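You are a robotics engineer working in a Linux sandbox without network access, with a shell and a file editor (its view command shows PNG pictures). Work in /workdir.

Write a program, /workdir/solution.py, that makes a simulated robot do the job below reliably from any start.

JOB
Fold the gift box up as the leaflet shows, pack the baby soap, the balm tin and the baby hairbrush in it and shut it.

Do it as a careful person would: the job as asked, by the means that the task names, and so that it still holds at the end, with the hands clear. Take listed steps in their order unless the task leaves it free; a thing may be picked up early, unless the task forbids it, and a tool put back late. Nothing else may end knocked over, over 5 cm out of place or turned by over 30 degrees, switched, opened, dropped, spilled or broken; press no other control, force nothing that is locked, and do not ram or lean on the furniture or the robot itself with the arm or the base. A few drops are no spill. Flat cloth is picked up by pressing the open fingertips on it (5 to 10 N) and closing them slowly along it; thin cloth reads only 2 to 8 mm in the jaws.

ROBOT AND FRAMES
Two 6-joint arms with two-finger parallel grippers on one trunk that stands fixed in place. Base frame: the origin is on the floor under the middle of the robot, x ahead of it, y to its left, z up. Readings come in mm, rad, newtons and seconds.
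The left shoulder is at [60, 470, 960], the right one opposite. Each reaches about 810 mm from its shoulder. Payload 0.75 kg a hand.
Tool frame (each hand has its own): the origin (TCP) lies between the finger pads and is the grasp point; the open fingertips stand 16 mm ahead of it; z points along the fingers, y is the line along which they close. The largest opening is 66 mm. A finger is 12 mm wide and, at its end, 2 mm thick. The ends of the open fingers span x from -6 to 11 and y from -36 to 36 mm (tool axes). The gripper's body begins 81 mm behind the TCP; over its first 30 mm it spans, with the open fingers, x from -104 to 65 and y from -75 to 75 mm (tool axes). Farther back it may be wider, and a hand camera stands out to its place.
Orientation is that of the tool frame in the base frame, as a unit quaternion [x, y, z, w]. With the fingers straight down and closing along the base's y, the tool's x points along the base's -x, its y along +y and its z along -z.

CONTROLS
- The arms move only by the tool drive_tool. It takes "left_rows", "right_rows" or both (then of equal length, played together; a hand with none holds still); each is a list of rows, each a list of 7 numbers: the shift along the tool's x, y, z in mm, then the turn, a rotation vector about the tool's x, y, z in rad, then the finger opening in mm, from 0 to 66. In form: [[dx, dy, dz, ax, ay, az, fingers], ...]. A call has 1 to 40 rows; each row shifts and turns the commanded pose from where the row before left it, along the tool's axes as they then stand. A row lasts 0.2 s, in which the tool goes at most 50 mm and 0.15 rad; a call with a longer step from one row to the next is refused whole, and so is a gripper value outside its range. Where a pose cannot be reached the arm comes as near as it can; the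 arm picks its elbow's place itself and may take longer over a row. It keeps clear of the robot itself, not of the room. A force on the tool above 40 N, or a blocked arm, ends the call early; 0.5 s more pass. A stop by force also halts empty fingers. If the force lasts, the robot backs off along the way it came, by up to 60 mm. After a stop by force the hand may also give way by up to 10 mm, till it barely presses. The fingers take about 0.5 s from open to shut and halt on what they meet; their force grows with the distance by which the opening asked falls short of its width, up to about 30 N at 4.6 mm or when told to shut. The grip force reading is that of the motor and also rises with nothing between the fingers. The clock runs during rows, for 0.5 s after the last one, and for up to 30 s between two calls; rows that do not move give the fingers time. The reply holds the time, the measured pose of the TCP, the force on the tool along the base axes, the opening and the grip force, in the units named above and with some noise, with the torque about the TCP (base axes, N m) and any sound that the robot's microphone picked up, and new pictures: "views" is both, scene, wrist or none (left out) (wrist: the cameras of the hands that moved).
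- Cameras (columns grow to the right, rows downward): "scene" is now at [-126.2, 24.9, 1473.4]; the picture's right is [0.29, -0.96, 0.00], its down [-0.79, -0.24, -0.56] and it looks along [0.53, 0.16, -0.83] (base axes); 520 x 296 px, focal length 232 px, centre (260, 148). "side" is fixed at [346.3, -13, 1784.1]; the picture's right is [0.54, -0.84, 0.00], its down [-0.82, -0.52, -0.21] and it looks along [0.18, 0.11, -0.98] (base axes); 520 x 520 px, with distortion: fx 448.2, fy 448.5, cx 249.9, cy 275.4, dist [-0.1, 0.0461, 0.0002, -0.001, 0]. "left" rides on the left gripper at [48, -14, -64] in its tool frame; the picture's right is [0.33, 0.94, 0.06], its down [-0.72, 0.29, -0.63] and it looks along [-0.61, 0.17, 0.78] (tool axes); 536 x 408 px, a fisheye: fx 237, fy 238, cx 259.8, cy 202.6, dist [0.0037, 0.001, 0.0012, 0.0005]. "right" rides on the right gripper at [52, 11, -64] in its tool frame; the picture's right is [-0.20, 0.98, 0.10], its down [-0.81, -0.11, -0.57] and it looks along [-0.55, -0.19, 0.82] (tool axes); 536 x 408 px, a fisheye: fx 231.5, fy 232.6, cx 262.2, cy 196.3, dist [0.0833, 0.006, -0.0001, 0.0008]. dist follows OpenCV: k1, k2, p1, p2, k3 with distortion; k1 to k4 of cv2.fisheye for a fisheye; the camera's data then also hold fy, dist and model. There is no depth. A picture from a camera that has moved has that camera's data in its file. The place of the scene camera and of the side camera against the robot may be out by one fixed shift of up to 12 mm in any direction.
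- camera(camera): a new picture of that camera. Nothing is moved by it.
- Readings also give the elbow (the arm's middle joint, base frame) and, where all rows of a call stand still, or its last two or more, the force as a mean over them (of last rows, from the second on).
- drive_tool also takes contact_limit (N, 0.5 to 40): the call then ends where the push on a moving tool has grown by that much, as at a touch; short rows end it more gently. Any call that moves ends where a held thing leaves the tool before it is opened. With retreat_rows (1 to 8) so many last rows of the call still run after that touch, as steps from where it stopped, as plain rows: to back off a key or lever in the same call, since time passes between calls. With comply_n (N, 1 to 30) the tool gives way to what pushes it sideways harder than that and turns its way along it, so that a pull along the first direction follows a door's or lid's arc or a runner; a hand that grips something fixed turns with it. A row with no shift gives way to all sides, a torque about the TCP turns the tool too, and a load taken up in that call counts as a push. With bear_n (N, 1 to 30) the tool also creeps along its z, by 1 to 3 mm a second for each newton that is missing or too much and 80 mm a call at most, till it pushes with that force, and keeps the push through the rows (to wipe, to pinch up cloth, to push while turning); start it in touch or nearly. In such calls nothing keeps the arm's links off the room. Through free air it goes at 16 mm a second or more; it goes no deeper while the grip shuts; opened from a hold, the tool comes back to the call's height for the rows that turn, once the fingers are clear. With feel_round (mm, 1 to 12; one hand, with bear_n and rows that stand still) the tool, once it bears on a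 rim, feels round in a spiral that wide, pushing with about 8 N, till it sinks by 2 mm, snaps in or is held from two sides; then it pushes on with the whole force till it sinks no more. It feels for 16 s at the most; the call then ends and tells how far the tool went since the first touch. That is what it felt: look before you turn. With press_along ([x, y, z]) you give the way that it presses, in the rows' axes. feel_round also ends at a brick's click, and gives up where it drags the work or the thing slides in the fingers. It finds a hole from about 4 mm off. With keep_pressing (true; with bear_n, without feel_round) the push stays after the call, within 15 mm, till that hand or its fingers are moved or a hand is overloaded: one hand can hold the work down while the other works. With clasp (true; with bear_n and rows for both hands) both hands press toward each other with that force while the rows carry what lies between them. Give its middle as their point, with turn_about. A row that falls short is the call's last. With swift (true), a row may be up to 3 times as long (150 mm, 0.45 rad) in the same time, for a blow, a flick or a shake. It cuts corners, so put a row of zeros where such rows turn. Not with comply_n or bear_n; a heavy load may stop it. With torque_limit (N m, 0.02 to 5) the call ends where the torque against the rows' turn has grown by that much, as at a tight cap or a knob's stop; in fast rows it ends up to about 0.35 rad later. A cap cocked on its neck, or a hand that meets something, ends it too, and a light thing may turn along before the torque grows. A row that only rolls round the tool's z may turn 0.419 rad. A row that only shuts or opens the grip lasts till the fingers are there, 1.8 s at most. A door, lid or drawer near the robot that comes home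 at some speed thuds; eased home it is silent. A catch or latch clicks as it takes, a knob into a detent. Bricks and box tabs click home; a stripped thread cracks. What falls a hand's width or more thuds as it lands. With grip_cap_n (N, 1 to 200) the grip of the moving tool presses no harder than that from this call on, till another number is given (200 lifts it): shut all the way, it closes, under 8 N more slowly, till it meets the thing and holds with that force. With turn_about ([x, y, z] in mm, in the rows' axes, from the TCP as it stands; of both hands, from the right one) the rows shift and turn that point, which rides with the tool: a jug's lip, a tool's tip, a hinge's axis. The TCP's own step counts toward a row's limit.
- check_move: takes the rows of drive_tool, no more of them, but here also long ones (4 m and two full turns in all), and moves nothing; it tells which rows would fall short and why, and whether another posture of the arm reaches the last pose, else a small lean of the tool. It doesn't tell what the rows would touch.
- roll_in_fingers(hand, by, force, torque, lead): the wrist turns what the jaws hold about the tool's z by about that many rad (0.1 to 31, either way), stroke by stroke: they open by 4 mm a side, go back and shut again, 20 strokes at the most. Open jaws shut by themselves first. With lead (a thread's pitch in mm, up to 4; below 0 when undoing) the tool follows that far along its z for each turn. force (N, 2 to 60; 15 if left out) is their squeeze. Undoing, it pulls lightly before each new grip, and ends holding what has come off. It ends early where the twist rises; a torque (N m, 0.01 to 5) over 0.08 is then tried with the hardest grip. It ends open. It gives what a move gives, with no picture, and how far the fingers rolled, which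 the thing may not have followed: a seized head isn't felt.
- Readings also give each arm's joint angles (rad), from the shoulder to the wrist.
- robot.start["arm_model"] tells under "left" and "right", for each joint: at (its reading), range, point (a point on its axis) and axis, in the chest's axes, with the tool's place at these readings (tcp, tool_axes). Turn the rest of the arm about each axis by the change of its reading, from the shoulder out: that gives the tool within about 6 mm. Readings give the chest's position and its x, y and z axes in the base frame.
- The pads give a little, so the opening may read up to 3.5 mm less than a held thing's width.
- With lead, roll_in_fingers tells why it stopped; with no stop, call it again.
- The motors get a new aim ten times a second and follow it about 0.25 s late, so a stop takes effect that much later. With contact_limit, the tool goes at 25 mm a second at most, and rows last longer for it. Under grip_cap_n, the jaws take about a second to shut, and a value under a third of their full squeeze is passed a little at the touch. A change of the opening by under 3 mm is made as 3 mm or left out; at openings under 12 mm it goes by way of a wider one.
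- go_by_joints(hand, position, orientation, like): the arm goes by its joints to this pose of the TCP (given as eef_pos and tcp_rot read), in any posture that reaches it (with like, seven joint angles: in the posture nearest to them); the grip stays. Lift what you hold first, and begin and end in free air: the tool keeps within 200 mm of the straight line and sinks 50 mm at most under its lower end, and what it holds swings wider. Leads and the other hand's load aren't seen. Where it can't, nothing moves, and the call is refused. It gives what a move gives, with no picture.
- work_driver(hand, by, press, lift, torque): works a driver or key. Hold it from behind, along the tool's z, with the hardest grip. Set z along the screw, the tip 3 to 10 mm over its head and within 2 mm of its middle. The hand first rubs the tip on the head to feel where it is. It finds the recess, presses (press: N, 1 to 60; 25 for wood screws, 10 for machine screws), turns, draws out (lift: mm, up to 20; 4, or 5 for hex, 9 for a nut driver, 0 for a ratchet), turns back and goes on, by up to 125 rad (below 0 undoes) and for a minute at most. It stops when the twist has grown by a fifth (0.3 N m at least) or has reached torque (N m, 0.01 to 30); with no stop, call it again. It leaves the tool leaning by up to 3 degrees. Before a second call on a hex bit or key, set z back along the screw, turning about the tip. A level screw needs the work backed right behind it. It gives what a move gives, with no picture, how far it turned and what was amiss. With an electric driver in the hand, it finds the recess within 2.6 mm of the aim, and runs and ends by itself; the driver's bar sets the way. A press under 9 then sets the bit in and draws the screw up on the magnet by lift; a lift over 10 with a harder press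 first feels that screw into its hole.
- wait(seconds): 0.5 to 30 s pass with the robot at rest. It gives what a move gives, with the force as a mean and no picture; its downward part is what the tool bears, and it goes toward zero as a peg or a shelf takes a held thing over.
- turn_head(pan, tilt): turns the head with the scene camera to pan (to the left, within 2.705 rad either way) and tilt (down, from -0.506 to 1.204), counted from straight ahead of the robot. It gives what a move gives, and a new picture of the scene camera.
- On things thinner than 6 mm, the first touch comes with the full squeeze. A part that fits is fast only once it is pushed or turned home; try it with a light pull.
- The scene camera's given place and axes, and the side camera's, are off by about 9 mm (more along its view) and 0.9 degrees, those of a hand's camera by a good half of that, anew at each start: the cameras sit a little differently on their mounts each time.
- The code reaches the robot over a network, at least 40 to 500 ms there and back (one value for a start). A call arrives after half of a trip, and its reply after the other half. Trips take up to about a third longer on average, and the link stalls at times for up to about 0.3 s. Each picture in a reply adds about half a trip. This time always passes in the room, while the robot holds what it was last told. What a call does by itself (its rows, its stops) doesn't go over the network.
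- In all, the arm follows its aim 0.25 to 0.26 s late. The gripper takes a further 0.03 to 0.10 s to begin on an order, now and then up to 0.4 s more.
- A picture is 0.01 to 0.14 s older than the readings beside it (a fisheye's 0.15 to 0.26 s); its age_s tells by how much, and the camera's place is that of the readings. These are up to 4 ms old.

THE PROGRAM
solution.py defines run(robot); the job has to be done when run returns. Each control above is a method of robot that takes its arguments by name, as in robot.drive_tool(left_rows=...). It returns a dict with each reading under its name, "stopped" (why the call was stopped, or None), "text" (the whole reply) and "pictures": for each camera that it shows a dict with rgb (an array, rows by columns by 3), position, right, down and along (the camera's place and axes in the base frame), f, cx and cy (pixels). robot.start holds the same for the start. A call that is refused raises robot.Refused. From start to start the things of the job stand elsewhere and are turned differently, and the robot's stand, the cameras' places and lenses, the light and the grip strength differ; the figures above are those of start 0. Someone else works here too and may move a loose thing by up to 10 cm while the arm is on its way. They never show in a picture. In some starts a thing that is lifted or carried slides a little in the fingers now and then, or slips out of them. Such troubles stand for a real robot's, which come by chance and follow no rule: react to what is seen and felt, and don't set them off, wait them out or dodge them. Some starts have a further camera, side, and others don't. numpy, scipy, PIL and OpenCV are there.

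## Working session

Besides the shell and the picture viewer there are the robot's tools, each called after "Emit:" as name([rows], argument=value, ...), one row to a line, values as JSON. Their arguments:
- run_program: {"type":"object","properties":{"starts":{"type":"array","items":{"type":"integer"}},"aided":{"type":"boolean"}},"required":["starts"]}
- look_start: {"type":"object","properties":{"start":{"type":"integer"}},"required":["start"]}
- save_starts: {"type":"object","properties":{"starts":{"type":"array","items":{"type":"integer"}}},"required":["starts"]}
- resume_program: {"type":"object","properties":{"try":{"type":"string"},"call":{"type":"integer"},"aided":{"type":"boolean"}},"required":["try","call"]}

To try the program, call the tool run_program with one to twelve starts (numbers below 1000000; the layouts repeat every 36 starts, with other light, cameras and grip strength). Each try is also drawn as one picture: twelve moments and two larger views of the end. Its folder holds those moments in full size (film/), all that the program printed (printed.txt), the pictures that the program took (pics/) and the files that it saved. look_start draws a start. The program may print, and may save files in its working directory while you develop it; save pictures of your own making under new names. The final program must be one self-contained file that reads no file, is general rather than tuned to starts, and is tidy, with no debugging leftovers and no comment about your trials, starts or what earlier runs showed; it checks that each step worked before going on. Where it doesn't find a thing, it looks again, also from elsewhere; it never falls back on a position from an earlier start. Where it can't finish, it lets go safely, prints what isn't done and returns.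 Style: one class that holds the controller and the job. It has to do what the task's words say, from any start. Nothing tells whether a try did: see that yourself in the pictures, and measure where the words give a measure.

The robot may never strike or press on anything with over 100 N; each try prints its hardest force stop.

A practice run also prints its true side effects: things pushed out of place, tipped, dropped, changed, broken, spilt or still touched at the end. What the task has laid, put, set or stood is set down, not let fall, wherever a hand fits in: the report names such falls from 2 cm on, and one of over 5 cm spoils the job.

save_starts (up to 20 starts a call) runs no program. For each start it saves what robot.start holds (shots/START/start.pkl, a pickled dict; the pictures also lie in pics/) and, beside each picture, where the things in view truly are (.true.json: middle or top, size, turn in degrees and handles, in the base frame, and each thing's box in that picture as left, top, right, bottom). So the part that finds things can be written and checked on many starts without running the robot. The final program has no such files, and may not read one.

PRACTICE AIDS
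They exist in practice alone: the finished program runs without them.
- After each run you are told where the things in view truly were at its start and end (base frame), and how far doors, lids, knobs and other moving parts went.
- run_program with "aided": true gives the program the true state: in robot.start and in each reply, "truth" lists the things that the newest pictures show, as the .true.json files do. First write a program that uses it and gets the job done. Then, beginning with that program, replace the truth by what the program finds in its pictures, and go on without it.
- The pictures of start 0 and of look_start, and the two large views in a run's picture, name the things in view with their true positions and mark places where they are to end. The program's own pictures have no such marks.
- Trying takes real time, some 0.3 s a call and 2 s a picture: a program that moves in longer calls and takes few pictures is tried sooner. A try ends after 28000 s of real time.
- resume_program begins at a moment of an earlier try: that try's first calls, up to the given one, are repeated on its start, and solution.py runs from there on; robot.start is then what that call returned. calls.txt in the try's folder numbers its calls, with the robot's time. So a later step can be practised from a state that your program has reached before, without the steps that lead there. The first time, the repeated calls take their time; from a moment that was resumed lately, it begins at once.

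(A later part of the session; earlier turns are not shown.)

```bash
cd /workdir && ls && cat mk2.sh && cat mkf.sh && cat x.py && wc -l src/*.py
```

```text
cal.py
dev.py
dev2.py
dry.py
e1.py
e10.py
e11.py
e12.py
e2.py
e3.py
e4.py
e5.py
e6.py
e7.py
e8.py
e9.py
ed.py
fl.sh
kin.py
lib0.py
mk.sh
mk2.sh
mkf.sh
out.txt
pics
pr.sh
runs
sh1.sh
shots
show.py
solution.py
src
src_lift_baseline
src_run107
src_run108
src_run112
src_run113
src_run114
src_run116
start0
tmp
vis.py
x.py
x0.py
x2.py
xr.py
cat src/[a-h]_*.py src/aid.py $1 > solution.py
# builds the final program
( cat /workdir/src/[a-h]_*.py; printf '\n\ndef run(robot):\n    GiftBoxJob(robot).work()\n' ) > ${1:-/workdir/solution.py}
def run(robot):
    j=Aided(robot)
    try:
        j.work()
    except Exception:
        import traceback;print(traceback.format_exc()[-600:])
    j.save()
   290 src/a_geom.py
    77 src/aid.py
   280 src/b_pix.py
   312 src/c_ctrl.py
   314 src/d_see.py
   407 src/e_fold.py
   130 src/f_slide.py
   235 src/g_pack.py
   173 src/h_job.py
  2218 total
```

```bash
cd /workdir && cat src/aid.py && cat src/e_fold.py
```

```text
import pickle, time, copy, builtins, glob
np.set_printoptions(precision=2, suppress=True, linewidth=200)
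class Logged:
    def __init__(s, robot): s.robot=robot; s.start=robot.start; s.Refused=robot.Refused; s.log=[dict(tag='start',r=robot.start)]; s.base=0
    def __getattr__(s, name):
        def call(**k):
            r=getattr(s.robot,name)(**k); s.log.append(dict(tag=name,r=r))
            if name=='drive_tool':
                if r['stopped']: print('   !',s.base+len(s.log)-1,r['stopped'][11:].replace('the force on the tool passed its limit at ','').split(';')[0].split('(the')[0])
                for l in r['text'].split('\n'):
                    if 'reach' in l or 'heard' in l: print('   !',s.base+len(s.log)-1,l[:160])
            return r
        return call
def tname(n): return n[9:].replace('lid wing','wing').replace('lid flap','flap')
def short(n): return ''.join(w[0] for w in n.split()) if ' ' in n else n
I=lambda a,f='%.0f':','.join(f%x for x in a)
NAMES=dict(soap='baby soap',tin='balm tin',brush='baby hairbrush')
class Aided(GiftBoxJob):
    verbose=False;cheat=False
    def __init__(s, robot, resume=None):
        super().__init__(Logged(robot));s.T={}
        if resume:
            L=pickle.load(open(glob.glob(f'/workdir/runs/{resume[0]}*')[0]+'/log.pkl','rb'))
            s.restore([e for e in L if e.get('call')==resume[1]][-1]);s.robot.base=resume[1]
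            for e in L: s.lens.update({n:{k:v for k,v in p.items() if k!='rgb'} for n,p in e['r'].get('pictures',{}).items()})
    def restore(s,e):
        s.__dict__.update(copy.deepcopy(e['state']));s.bent=e['state'].get('bent',Counter());s.cost=[0];s.things={k:Thing(*t) for k,t in s.things.items()}
    def n(s): return s.robot.base+len(s.robot.log)-1
    def state(s): return {**copy.deepcopy({k:v for k,v in s.__dict__.items() if k not in('robot','things','blind','verbose','cheat','loud','last_step')}),'blind':dict(s.blind),'things':{k:tuple(t) for k,t in s.things.items()}}
    def mark(s, tag): s.robot.log[-1].update(mark=tag,call=s.n(),state=s.state())
    def snap(s,name):
        v=super().snap(name)
        if name=='scene': s.T={}
        s.T.update({t['name']:t for t in s.robot.log[-1]['r'].get('truth') or []});return v
    def move(s,ways,*a,**k):
        super().move(ways,*a,**k)
        if s.verbose:
            T={}
            for c in [*ways,'scene']: T.update({t['name']:t for t in s.robot.camera(camera=c).get('truth') or []})
            R=spin(Z,s.pose[3])
            print('  ',s.n(),*[f"{a[0]}:({I(s.tip_in_box(a))}) m({I(s.miss(a))}) F({I(np.array(s.reading[a+'_force'])@R)}) w{s.opening(a):.0f}" for a in ways],*[f"{short(tname(n))}={t['now']:.0f}" for n,t in sorted(T.items()) if 'now' in t and abs(t['now']-s.angles[tname(n)])>3])
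    def calibrate(s,*a):
        super().calibrate(*a);b=s.T.get('gift box',{'centre':s.pose[:3]})
        print(s.n(),'cal',I(s.pose*[1,1,1,57.3]),'err',I(s.pose[:3]-b['centre']),*[I(np.degrees(s.offsets[a]),'%.1f')+' '+I(s.shift[a]) for a in ARMS],'cpu %.0f'%time.process_time());s.mark('cal')
    def look(s,*a): s.was=s.pose.copy();return super().look(*a)
    def measure(s,views,poses,moved):
        s.robot.log[-1].update(before=s.state(),moved=moved,views=[(v.name,v.picture,v.joints) for v in views]);p=s.was;A=dict(s.angles)
        super().measure(views,poses,moved);T={tname(n):t['now'] for n,t in s.T.items() if 'now' in t}
        if s.angles['floor']>5 and 'back wall' in T: T['floor']=T.pop('back wall')
        print(s.n(),'look',*(['d('+I((s.pose-p)*[1,1,1,57.3])+')'] if abs((s.pose-p)*[1,1,1,150]).max()>3 else []),*[f"{short(n)}={a:.0f}"+(f"/{T[n]:.0f}" if abs(T.get(n,a)-a)>1.5 else '') for n,a in s.angles.items() if abs(T.get(n,a)-a)>3 or abs(a-A[n])>3 or n in moved[:1]])
        if s.cheat: s.angles.update(T)
        s.mark('look')
    def spot(s,view,name,*a):
        s.robot.log[-1].setdefault('spots',[]).append((s.state(),(view.name,view.picture,view.joints),name,a));ok=super().spot(view,name,*a);t=s.things.get(name);T=s.T.get(NAMES[name]);b=s.T.get('gift box')
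        print(s.n(),'see',name,t and I([*t.centre[:2],t.heading]),'%.2f'%s.last,t and T and b and 'err '+I([*(s.in_box(t.centre)-(np.array(T['centre'])-b['centre'])@spin(Z,s.pose[3]))[:2],(t.heading-T['yaw']+180)%360-180][:2+(name!='tin')]) or '');return ok
    def adopt(s,name,found,*a):
        s.last=max([0]+[f[0] for f in found]);b=s.things.get(name);super().adopt(name,found,*a)
        if b and np.linalg.norm(s.things[name].centre-b.centre)>25: print(s.n(),'head sees',name,'moved to',I(s.things[name].centre[:2]),'%.2f'%s.last)
    def carry(s,name,places):
        super().carry(name,places);t=s.things[name];print(s.n(),'laid',name,I([*t.centre[:2],t.heading]));s.mark('laid')
    def plan_slide(s,gap):
        r=super().plan_slide(gap);print(s.n(),'slide from',I(s.pose*[1,1,1,57.3]),'gap',I(gap*[1,1,1,57.3]),*[a[0]+'('+I(w[1].tip[:2])+')%.0f'%np.linalg.norm(w[-1].tip-w[1].tip) for a,w in r.items()]);s.mark('slide');return r
    def plan_tow(s,gap,sink):
        r=super().plan_tow(gap,sink);sink or print(s.n(),'tow from',I(s.pose*[1,1,1,57.3]),'gap',I(gap*[1,1,1,57.3]),'%.0f'%r[0],r[1]);return r
    def do(s,step):
        p=step.plan
        def plan(*a):
            r=p(*a);s.cost=r[:2];return r
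        if s.last_step and s.tries[s.last_step[0]]>s.last_step[1]: raise SystemError('halt')
        s.verbose=any(w in step.title for w in s.loud)
        try: super().do(step._replace(plan=plan))
        finally: s.verbose=False;print(s.n(),step.title.replace('fold the ',''),'%.0f'%s.cost[0],*s.cost[1:],end=': ')
    cost=[0];loud=();last_step=None
    def save(s): print('end',s.n(),'cpu %.0f'%time.process_time());pickle.dump(s.robot.log,open('log.pkl','wb'))
_out=open('out.txt','w')
def print(*a,**k): builtins.print(*a,**k,file=_out,flush=True)

    # ---- Folding

    def hold_down(self, arm, hold, force):
        """Press shut fingers on something; tell by how much it lies higher than believed."""
        above, down = hold
        self.reach(arm, above)
        self.move({arm: [Way(down.tip + 7 * Z, down.rot)]})
        self.settle(arm, within=2.5)
        self.move({arm: [down._replace(push=-min(force, 9) * Z)]}, pace=4)
        higher = np.clip(self.miss(arm)[2], -3, 4) * Z
        self.move({arm: [shifted(down, higher)._replace(push=-force * Z)]})
        return higher

    def here(self, arm):
        tip, rot = self.fingertips(arm)
        return Way(self.in_box(tip), spin(Z, -self.pose[3]) @ rot, self.grip[arm])

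    def withdraw(self, *arms, by=70.0):
        """Ease off where the hands are, then lift them."""
        self.move({arm: [shifted(self.here(arm), lift * Z) for lift in (0, 10, by)] for arm in arms})
        if min(self.miss(arm)[2] for arm in arms) < -28:
            raise Setback("a finger is caught")

    def plan_bite(self, name, _):
        middle, out, width, places, _ = FLAT_FOLDS[name]
        stages, options = [(width - 62, -2, 66), (-35, BITE_TILT, 50), (-44, 25, 20)], []
        if self.tipped():
            stages.append((-35, RELEASE_TILT, 66))
        for place, sway, roll in product(places, (-36, -27, -15, 0, 15, 27, 36), (-90, 90)):
            jaws = Jaws(middle + place * np.cross(Z, out), out, pointing(bearing(-out), 0, sway, roll))
            ways = [astride(jaws, *at) for at in stages]
            if self.borne(jaws.crease + (width - 62) * out):
                options.append(((sway / 15) ** 2 + (place / 70) ** 2, [shifted(ways[0], 70 * Z), *ways], jaws))
        return self.choose(options, self.standing(but=[name]))

    def heel(self, arm, jaws):
        """How far out from the crease the inner finger stands."""
        here = self.here(arm)
        across = here.rot[:, 1] * np.sign(here.rot[:, 1] @ jaws.out)
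        return (here.tip - self.opening(arm) / 2 * across - jaws.crease) @ jaws.out

    def opening(self, arm):
        return self.reading[arm + "_grip_width"]

    def press_on(self, arm, force):
        """The push to ask for, so that a hand that presses down goes on with this force."""
        return (self.push[arm][2] - 0.6 * (force - self.reading[arm + "_force"][2])) * Z

    def pry(self, arm, jaws, width, harder):
        """Lift a flat panel's edge by friction. The jaws stop short of the panel's width, so that it cannot buckle."""
        for tilt, cap in ((-2.6, 9), (0.5, 11), (6, 13), (15, 14), (24, 14), (BITE_TILT, 13)):
            way = astride(jaws, self.heel(arm, jaws), tilt, self.opening(arm) - 3 * (tilt < 0))
            way = way._replace(grip=width - 1, push=self.press_on(arm, BITE_PRESS) - 3 * jaws.out)
            self.move({arm: [way] * (4 if tilt < 0 else 1)}, pace=0.7 if tilt > 1 else 1.5, grip_cap_n=cap + harder)
            if self.opening(arm) < width + 0.5:
                return

    def roll_over(self, arm, jaws, edge, angle, goal):
        """Take the edge of a panel that stands at an angle farther round, but not beyond a goal."""
        low = angle <= 30
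        steps = [(1, 9)] + ([(10, 11), (22, 12), (BITE_TILT, 12)] if low else [(15, 16)] + [(BITE_TILT, 20)] * 2)
        if angle > 50:
            steps.append((min(BITE_TILT, 185 - goal), 20))
        for n, (tilt, cap) in enumerate(steps):
            heel, opening = self.heel(arm, jaws), self.opening(arm)
            if low and opening < edge + 0.5:
                return
            at_goal = -heel * np.sin(np.radians(goal)) / np.sin(np.radians(goal - BITE_TILT))
            least = max(opening - 13, 19, at_goal - 3, (edge + 1) * low)
            way = astride(jaws, heel, tilt, max(least, opening - np.interp(angle, (20, 45), (0 if n else 3, 13))))
            way = way._replace(grip=least, push=self.press_on(arm, BITE_PRESS + 1))
            self.move({arm: [way] * (1 if n else 4)}, pace=np.interp(angle, (5, 25), (1.2, 3)), grip_cap_n=cap)

    def bite(self, plan, name, tries):
        """With one finger pressing beside the crease, push a panel's edge with the other and roll it over."""
        (_, arm, (_, _, jaws)), fold = plan, FLAT_FOLDS[name]
        angle = min(self.angles[name] + (name == "inner wall") * self.angles["wall top"], fold.overbend - 63)
        edge, height = fold.width * np.cos(np.radians(angle)) + angle / 30, fold.width * np.sin(np.radians(angle))
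        level = astride(jaws, max(edge - 62, -fold.width - 2), -2.6 if angle < 6 else 1, 66)
        self.park(OTHER[arm])
        self.reach(arm, shifted(level, 70 * Z))
        self.move({arm: [shifted(level, (6 + height) * Z)]})
        self.settle(arm)
        if height > 3:
            self.move({arm: [shifted(level, 5 * Z)]}, pace=15)
        self.move({arm: [level, level._replace(push=-BITE_PRESS * Z)]}, pace=3)
        if angle < 6:
            self.pry(arm, jaws, fold.width, 1.5 * (tries % 4))
        else:
            self.roll_over(arm, jaws, edge, angle, fold.overbend)
        across = spin(Z, -self.pose[3]) @ self.fingertips(arm, self.aim[arm])[1][:, 1]
        heel, tilt = self.heel(arm, jaws), np.degrees(np.arctan(across[2] / (across @ jaws.out)))
        spanned = (self.opening(arm) + heel * np.cos(np.radians(tilt))) / fold.width
        self.bent[name] = max(self.bent[name], tilt + np.degrees(np.arccos(np.clip(spanned, -1, 1))))
        ways = [astride(jaws, heel, tilt, wider)._replace(push=-10 * Z) for wider in np.r_[self.opening(arm):66:5, 66]]
        if self.tipped():                                     # the least pull on the edge would rock the box
            ways.append(astride(jaws, heel, RELEASE_TILT, 66)._replace(push=-10 * Z))
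        self.move({arm: [ways[0]._replace(grip=self.grip[arm]), *ways]})
        self.withdraw(arm)

    def plan_side(self, side, overbend):
        crease, out, options = PANELS[side].hinge, unit(PANELS[side].hinge), []
        sweep = np.r_[self.angles[side] - 14, np.linspace(self.angles[side], 140, 7), np.linspace(140, overbend, 3)[1:]]
        for y, (rot, cost) in product((-35, 0, 35), zip(ANY_TURNS, ANY_COSTS)):
            against = max(0, rot[:, 2] @ out)                 # a thin fingertip that meets the wall like a chisel digs in
            if against < 0.3 and abs(rot[:, 1] @ unit(out + 1.73 * Z)) < 0.55:
                ends, ways = np.vstack([finger_section(rot, Z, 15), finger_section(rot, Z, -5)]) * [1, 0, 1], []
                for angle, a in zip(sweep, np.radians(sweep)):
                    radial, ahead = np.cos(a) * out + np.sin(a) * Z, np.cos(a) * Z - np.sin(a) * out
                    corner = ends[(ends @ ahead).argmax()]    # the flank meets the wall's edge, or the tip its face
                    tip = crease + y * Y + (47 if corner[2] > 10 else 39) * radial - CARD / 2 * ahead - corner
                    ways.append(Way(tip, rot, 0.0, np.interp(angle, (138, 155), (6, 17)) * ahead * bool(ways)))
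                ways = [shifted(ways[0], 13 * out + 50 * Z), shifted(ways[0], 13 * out), *ways[1:]]
                cost += 8 * against + abs(y) / 50 + max(0, -(ends @ out).min() - 10) / 2
                options.append((cost, ways[:2] + ways[4::3], ways))
        spots = [(-out[0] * x, y) for x, y in product((5, 40), (-55, 0, 55))]
        return self.pair(options, [side], lambda arm: self.holds(arm, spots))

    def fold_side(self, plan, *_):
        """Sweep a half-raised side wall far over, while the other hand holds the floor down."""
        _, arm, (_, _, ways), hold = plan
        self.park(arm)
        self.hold_down(OTHER[arm], hold, 18)
        self.reach(arm, ways[0])
        self.settle(arm, within=2.5)
        self.move({arm: ways[1:2]}, pace=15)
        self.settle(arm, within=2.5, tries=2)
        self.move({arm: ways[2:-3]}, pace=7)
        self.track(arm, ways[-3:] + ways[-1:])
        self.move({arm: [way._replace(push=ZERO) for way in ways[-3:-8:-1]]}, pace=8)
        self.withdraw(arm, by=55)
        self.withdraw(OTHER[arm])

    def plan_ear(self, name, overbend):
        side = PANELS[name].parent
        (up, inward), out = self.side_axes(side), unit(PANELS[name].hinge)
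        crease, options = PANELS[side].hinge + PANELS[name].hinge + 29 * up, []
        sweep = np.radians(np.linspace(self.angles[name] - 18, overbend, 10))
        for rot, cost in zip(ANY_TURNS, ANY_COSTS):
            ends = np.vstack([finger_section(rot, up, 18), finger_section(rot, up, -5)])
            ways = []
            for a in sweep:
                radial, ahead = np.cos(a) * out + np.sin(a) * inward, np.cos(a) * inward - np.sin(a) * out
                tip = crease + (38 - ends.mean(0) @ radial) * radial - ((ends @ ahead).max() + CARD / 2) * ahead
                ways.append(Way(tip, rot, 0.0, 1.4 * ahead * bool(ways)))
            ways = [Way(ways[0].tip + 50 * Z, rot), *ways]
            options.append((cost, ways[:2] + ways[4::3], ways))
        spots = [(0, -out[1] * y) for y in (25, 40, 52)]
        return self.pair(options, [name], lambda arm: self.holds(arm, spots, side), side)

    def fold_ear(self, plan, *_):
        """Sweep an ear far round, while the other hand holds the floor down and props the side wall."""
        _, arm, (_, _, ways), hold = plan
        self.park(arm)
        self.hold_down(OTHER[arm], hold, 10)
        self.reach(arm, ways[0])
        self.settle(arm, within=2.5)
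        self.move({arm: ways[1:2]}, pace=15)
        self.move({arm: ways[2:-1]}, pace=7)
        self.track(arm, ways[-1:] * 2, pace=7)
        self.move({arm: [way._replace(push=ZERO) for way in ways[-2:-7:-1]]}, pace=12)
        self.withdraw(arm, by=55)
        self.withdraw(OTHER[arm])

    def plan_press(self, spots, moving):
        """A hand that comes down with shut fingers across an edge that runs along x, at one of these spots."""
        options = [(cost + 4 * rank, [Way(spot + (overhang(rot) + height) * Z, rot) for height in (45, 0)], None)
                   for rank, spot in enumerate(spots) for rot, cost in zip(ANY_TURNS, ANY_COSTS + digging(ANY_TURNS))
                   if abs(rot[1, 0]) > 0.85 and abs(rot[2, 0]) < 0.1 and self.borne(spot)]
        return self.choose(options, self.standing(but=moving))

    def plan_true(self, side):
        frames, spots = panel_frames(np.zeros(4), self.angles), []
        for ear in EARS[side][::-1]:
            rot, shift = frames[ear]
            edge = shift + rot @ (133.6 * unit(PANELS[side].hinge) + 120 * unit(PANELS[ear].hinge))
            spots.append(np.r_[edge[:2], 45.5])
        return self.plan_press(spots, [side])

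    def true_side(self, plan, _):
        """Set a side wall upright by pressing one of its ears down to the floor."""
        _, arm, (_, (above, down), _) = plan
        self.park(OTHER[arm])
        self.reach(arm, above)
        self.move({arm: [shifted(down, 13 * Z)]})
        self.settle(arm)
        self.move({arm: [down._replace(push=-2 * Z)]}, pace=3)
        self.withdraw(arm)

    def plan_front(self, path):
        """A hand that takes its leading fingertip along a path round the front crease, and one that holds the box."""
        options = []
        for x, sway, roll in product((-35, 0, 35), (-32, -16, 0, 16, 32), (-90, 90)):
            ways = []
            for y, z, lean, grip, *push in path:
                rot = turn(X, lean) @ pointing(90, 0, sway, roll)
                tip = PANELS["front wall"].hinge + [x, y, z + overhang(rot)] - grip / 2 * turn(X, lean) @ Y
                ways.append(Way(tip, rot, grip, np.r_[0, push]))
            ways = [shifted(ways[0], 60 * Z), *ways]
            options.append(((sway / 22) ** 2 + (x / 50) ** 2, ways[-1::-2], ways))
        spots = [spot for spot in product((-45, -25, 0, 25, 45), (10, 35, 55)) if np.hypot(*spot) < 65]
        return self.pair(options, FRONT, lambda arm: [h for h in self.holds(arm, spots) if h[1][0].rot[2, 2] < -0.78])

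    def begin_front(self, plan, force):
        _, arm, (_, _, ways), hold = plan
        self.park(arm)
        self.hold_down(OTHER[arm], hold, force)
        self.reach(arm, ways[0])
        self.move({arm: ways[1:2]})
        self.settle(arm, within=2)
        return arm, ways[2:]

    def front_edge(self):
        rot, shift = panel_frames(np.zeros(4), self.angles)["inner wall"]
        return (shift + rot @ [0, -195, 0] - PANELS["front wall"].hinge)[1:]

    def plan_rise(self):
        y, z = self.front_edge()
        below = min(z - 1.5, 12)
        path = [(y - 14, z - below, 28, 0, 0, 0), (y - 1, z - below, 28, 0, 4, 0)]
        for a in np.radians(np.arange(bearing([-y, z]) + 14, 108, 12)):
            path.append((-94 * np.cos(a) - 1, 94 * np.sin(a) - below, 28, 0, np.interp(a, (0.4, 1), (4.5, 2)), 0))
        return self.plan_front(path)

    def raise_front(self, plan):
        """Take the inner wall's edge on a fingertip round the front crease."""
        arm, ways = self.begin_front(plan, 16)
        for way in ways:
            self.track(arm, [way])
        self.move({arm: [shifted(way, 15 * Z)._replace(push=ZERO) for way in ways[-2:-5:-1]]})
        self.withdraw(arm, by=40)
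        self.withdraw(OTHER[arm])

    def plan_roll(self, tries):
        """The wall's top crease folds only under a push close to it: the closer, the more the inner wall is bent."""
        low = np.interp(self.angles["wall top"] + self.angles["inner wall"], (15, 35, 70), (1, 5, 6)) + tries
        arc, height = np.radians(np.linspace(self.angles["front wall"] + 8, 86, 4)), 66 - low
        path = [(min(self.front_edge()[0], -40) - 16, height * np.sin(arc[0]), 30, 44, 0, 0)]
        path += [(-height * np.cos(a), height * np.sin(a), 30, 44, 2, 0) for a in arc]
        path += [(y - n * low / 3, z - low, lean, grip, ahead + low / 2, down)
                 for n, (y, z, lean, grip, ahead, down) in enumerate(TUCK_PATH[:3])]
        return self.plan_front(path + TUCK_PATH[3:])

    def roll_front(self, plan, _):
        """One finger takes the inner wall over the ears and down, while the other backs the front wall."""
        arm, ways = self.begin_front(plan, 17)
        for way in ways:
            self.track(arm, [way])
            self.check_free(arm)
        for grip in (19, 13, 7, 0):
            way = shifted(ways[-1], (max(grip + 4, 9) - ways[-1].grip) / 2 * Y)
            self.move({arm: [way._replace(grip=grip, push=ZERO)] * 3})
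        base = self.here(arm)
        self.move({arm: [base._replace(push=-9 * Y)] * 2})
        for grip in (13, 17, 21, 25):
            way = shifted(base, -(grip - 8.4) / 2 * Y)._replace(grip=grip, push=-9 * Y)
            self.move({arm: [way] * 3})
        for force in range(8, -7, -1):
            self.move({arm: [way._replace(push=-force * Y)] * 8})
        self.move({arm: [self.here(arm)._replace(grip=66.0)] * 4}, grip_cap_n=FIRM)
        self.withdraw(arm)
        self.withdraw(OTHER[arm])

    def plan_home(self, x, y, _):
        return self.plan_press([np.array([x, y, WALL + CARD])], [*FRONT, "back wall"])

    def press_home(self, plan, _x, _y, most):
        """Press on the top of the box: on the rolled wall, so that its tabs go into their slots, or on the lid."""
        _, arm, (_, (above, down), _) = plan
        self.park(OTHER[arm])
        self.hold_down(arm, (above, down), 5)
        for force in (*range(5, most, 7), most):
            self.move({arm: [down._replace(push=-force * Z)]})
        self.withdraw(arm)

    # ---- The lid

    def plan_tip(self):
        sweep = np.r_[np.linspace(self.angles["floor"] + self.angles["back wall"], 93, 12), np.linspace(84, 38, 7)]
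        forces, options = np.r_[np.full(13, 10), 9, 8, 7, 6, 5, 3], []
        frames = [panel_frames(np.zeros(4), {"floor": angle})["floor"] for angle in sweep]
        for lean, sway, roll in product((25, 38, 50), range(-36, 37, 12), (90, -90, 180)):
            ways = []
            for angle, force, (axes, shift) in zip(sweep, forces, frames):
                rot = turn(X, np.interp(angle, (0, 90), (33, lean))) @ pointing(90, 0, sway, roll)
                tip = shift + axes @ [0, -93.1 - abs(axes[:, 1] @ rot[:, :2]) @ [4.85, 1.56], 17]
                ways.append(Way(tip, rot, 0.0, axes @ [0, force, force / 10]))
            start, end = (Way(ways[k].tip - by * frames[k][0][:, 1], ways[k].rot) for k, by in ((0, 9), (-1, 15)))
            ways = [shifted(start, [0, -20, 60]), start, *ways, end]
            options.append(((sway / 25) ** 2 + abs(lean - 38) / 15 + (roll == 180), ways[:2] + ways[4::3], ways))
        holds = {}
        for arm in ARMS:                                      # the way in has to be free before the tray is tipped
            ways_in = [(cost, [shifted(down, -by * down.rot[:, 2]) for by in (65, 45)], down)
                       for cost, (_, down), _ in self.holds(arm, [(0, 128)])]
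            holds[arm] = [(cost, [ways[0], down], None)
                          for _, (cost, ways, down), _ in self.rate(arm, ways_in, self.standing(but=["back wall"]))]
        angles, self.angles = self.angles, self.angles | {"floor": 90, "back wall": 0}
        try:
            return self.pair(options, ["floor"], holds.get)
        finally:
            self.angles = angles

    def tip_tray(self, plan):
        """Fold the back crease by tipping the tray onto its held back wall, and work the crease until it has set.

        The tray then stays half up, so that the lid still lies flat for its wings and flap to be folded.
        """
        arm, ways = self.begin_front(plan, 18)
        up, down = ways[:12], ways[12:-1]
        self.move({arm: [ways[0]._replace(push=ZERO), ways[0]]}, pace=4)
        for part in (up[1:3], up[3:7], up[7:], down):
            self.move({arm: part}, pace=8)
            self.check_free(arm)
        for part in [down[::-1] + up[-1:], down] * 11:
            self.move({arm: part}, pace=13)
            self.check_free(arm)
        self.move({arm: ways[-1:]}, pace=2)
        self.withdraw(arm, by=40)
        self.withdraw(OTHER[arm])

    def plan_wing(self, name):
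        axes, shift = panel_frames(np.zeros(4), self.angles)["lid"]
        out, options = unit(PANELS[name].hinge), []
        for y, lean, sway, roll in product((207, 240), range(0, 46, 9), (13, 19), (0, 180)):
            rot = turn(X, lean) @ pointing(90, 0, -sway * out[0], roll)
            grasp = Way(shift + axes @ (77 * out + [0, y, 22]), rot, 36.0)
            options.append((20 * (1 + rot[:, 2] @ axes[:, 2]), [shifted(grasp, -55 * rot[:, 2]), grasp], None))
        return self.choose(options, self.standing(but=[name]))

    def bend_wing(self, plan, _):
        """Pinch a wing with slanted fingers, so that it comes to rest leaning in and will pass the side wall."""
        _, arm, (_, (above, grasp), _) = plan
        self.park(OTHER[arm])
        self.reach(arm, above)
        self.settle(arm, within=2.5)
        self.move({arm: [grasp]}, pace=15)
        self.shut_on(arm, grasp, 12)
        self.move({arm: [grasp] * 3 + [above]}, pace=15, grip_cap_n=FIRM)

    def behind_lid(self, rot, back, lid):
        """The way that has shut fingers against the lid's far edge or its outer face."""
        axes, shift = panel_frames(np.zeros(4), {"back wall": back, "lid": lid})["lid"]
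        edge, inward = shift + axes @ [0, 315.9, 0], axes[:, 2]
        tip = edge - np.interp(back + lid, *(LOW_PUSH if self.angles["lid"] > 18 else HIGH_PUSH)) * axes[:, 1]
        if back + lid < 90:
            below = min(25, edge[2] - overhang(rot) - 2)
            tip = edge - below * Z - finger_section(rot, Z, below)[:, 1].min() * Y
        depth = ((tip - edge + finger_section(rot, Z, -9)) @ inward).max() + CARD / 2
        return Way(tip - max(depth, 0) * inward, rot, 0.0, 1.2 * inward)

    @staticmethod
    def tucks():
        """Options for a finger that first bars the box's way, and then takes the flap's edge in over the front wall."""
        rot, shift = panel_frames(np.zeros(4), {"back wall": 90, "lid": 70, "flap": 60})["flap"]
        edge, options = shift + rot @ (356 * Y), []
        for sway, (roll, lean) in product((-30, -15, 0, 15, 30), ((180, 22), (90, 27), (-90, 27))):
            rot, low = (turn(X, angle) @ pointing(90, 0, sway, roll) for angle in (lean, 47))
            face = finger_section(rot, Z, 14)[:, 1].max()
            start, end = edge - [0, face + 9, 14], np.array([0, -77 - face, WALL + 5 + overhang(rot)])
            barring = Way(np.array([0, -96 - finger_section(low, Z, -9)[:, 1].max(), 22]), low)
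            ways = [Way(start + [0, -45, 25], rot), Way(end, rot, 0.0, 4 * Y), barring,
                    Way(start, rot), Way(start + 9 * Y, rot, 0.0, 2 * Y)]
            options.append(((sway / 22) ** 2 + (abs(roll) == 90), ways, None))
        return options

    def plan_shut(self):
        back, lid = min(self.angles["back wall"], 70), min(self.angles["lid"], 50)
        swings, options = np.r_[np.linspace(back + lid, 126, 8), 134, 142, 150, 157, 160, 174, 181], []
        backs = np.interp(swings, (back + lid, min(181, 90 + lid + min(lid, 10))), (back, 90))
        for sway, roll in product((-30, -15, 0, 15, 30), (90, -90)):
            ways = []
            for swing, back in zip(swings, backs):
                tilt = turn(X, -np.interp(swing, (60, 120), (38, 28)))
                way = self.behind_lid(tilt @ pointing(-90, 0, sway, roll), back, swing - back)
                ways.append(shifted(way, 33 * tilt @ Y)._replace(grip=66.0))
            start = shifted(ways[0], 45 * Y)._replace(push=ZERO)
            ways = [shifted(start, 90 * Z), start, *ways]
            options.append(((sway / 22) ** 2, ways[:2] + ways[2::2], ways))
        return self.pair(options, ["back wall"], lambda _: self.tucks())

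    def shut_lid(self, plan):
        """One hand swings the lid over; the other holds the box, and then guides the flap in."""
        _, arm, (_, _, ways), (ready, tucked, barring, *approach) = plan
        other = OTHER[arm]
        self.park(arm)
        crest = Way(np.array([0, -88, WALL + CARD / 2 + overhang(ready.rot)]), ready.rot)
        self.hold_down(other, (shifted(crest, 60 * Z), crest), 14)
        self.move({other: [crest._replace(push=3 * Y - 14 * Z)]})
        self.reach(arm, ways[0])
        self.move({arm: ways[1:2]})
        self.move({arm: ways[2:-7]}, pace=10)
        self.withdraw(other, by=25)
        self.move({other: [ready, shifted(barring, -12 * Y)]})
        self.settle(other, within=2)
        self.move({other: [barring]}, pace=6)
        for way in ways[-7:-2] + ways[-3:-2]:                 # the rear finger comes down behind the back wall
            self.track(arm, [way], pace=10)
            self.check_free(arm)
        self.move({other: [shifted(barring, -40 * Y), ready, approach[0]]})
        self.settle(other, within=2)
        self.move({other: [approach[1], tucked]}, pace=4)
        self.move({arm: [ways[-2]._replace(push=-10 * Z)]}, pace=3)
        self.move({other: [Way(tucked.tip + [0, -20, 8], tucked.rot), ready]})
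        self.move({arm: [ways[-1]._replace(push=-16 * Z)]}, pace=3)
        self.move({arm: [shifted(self.here(arm), [0, 10, 10])]})
        self.withdraw(arm)
```

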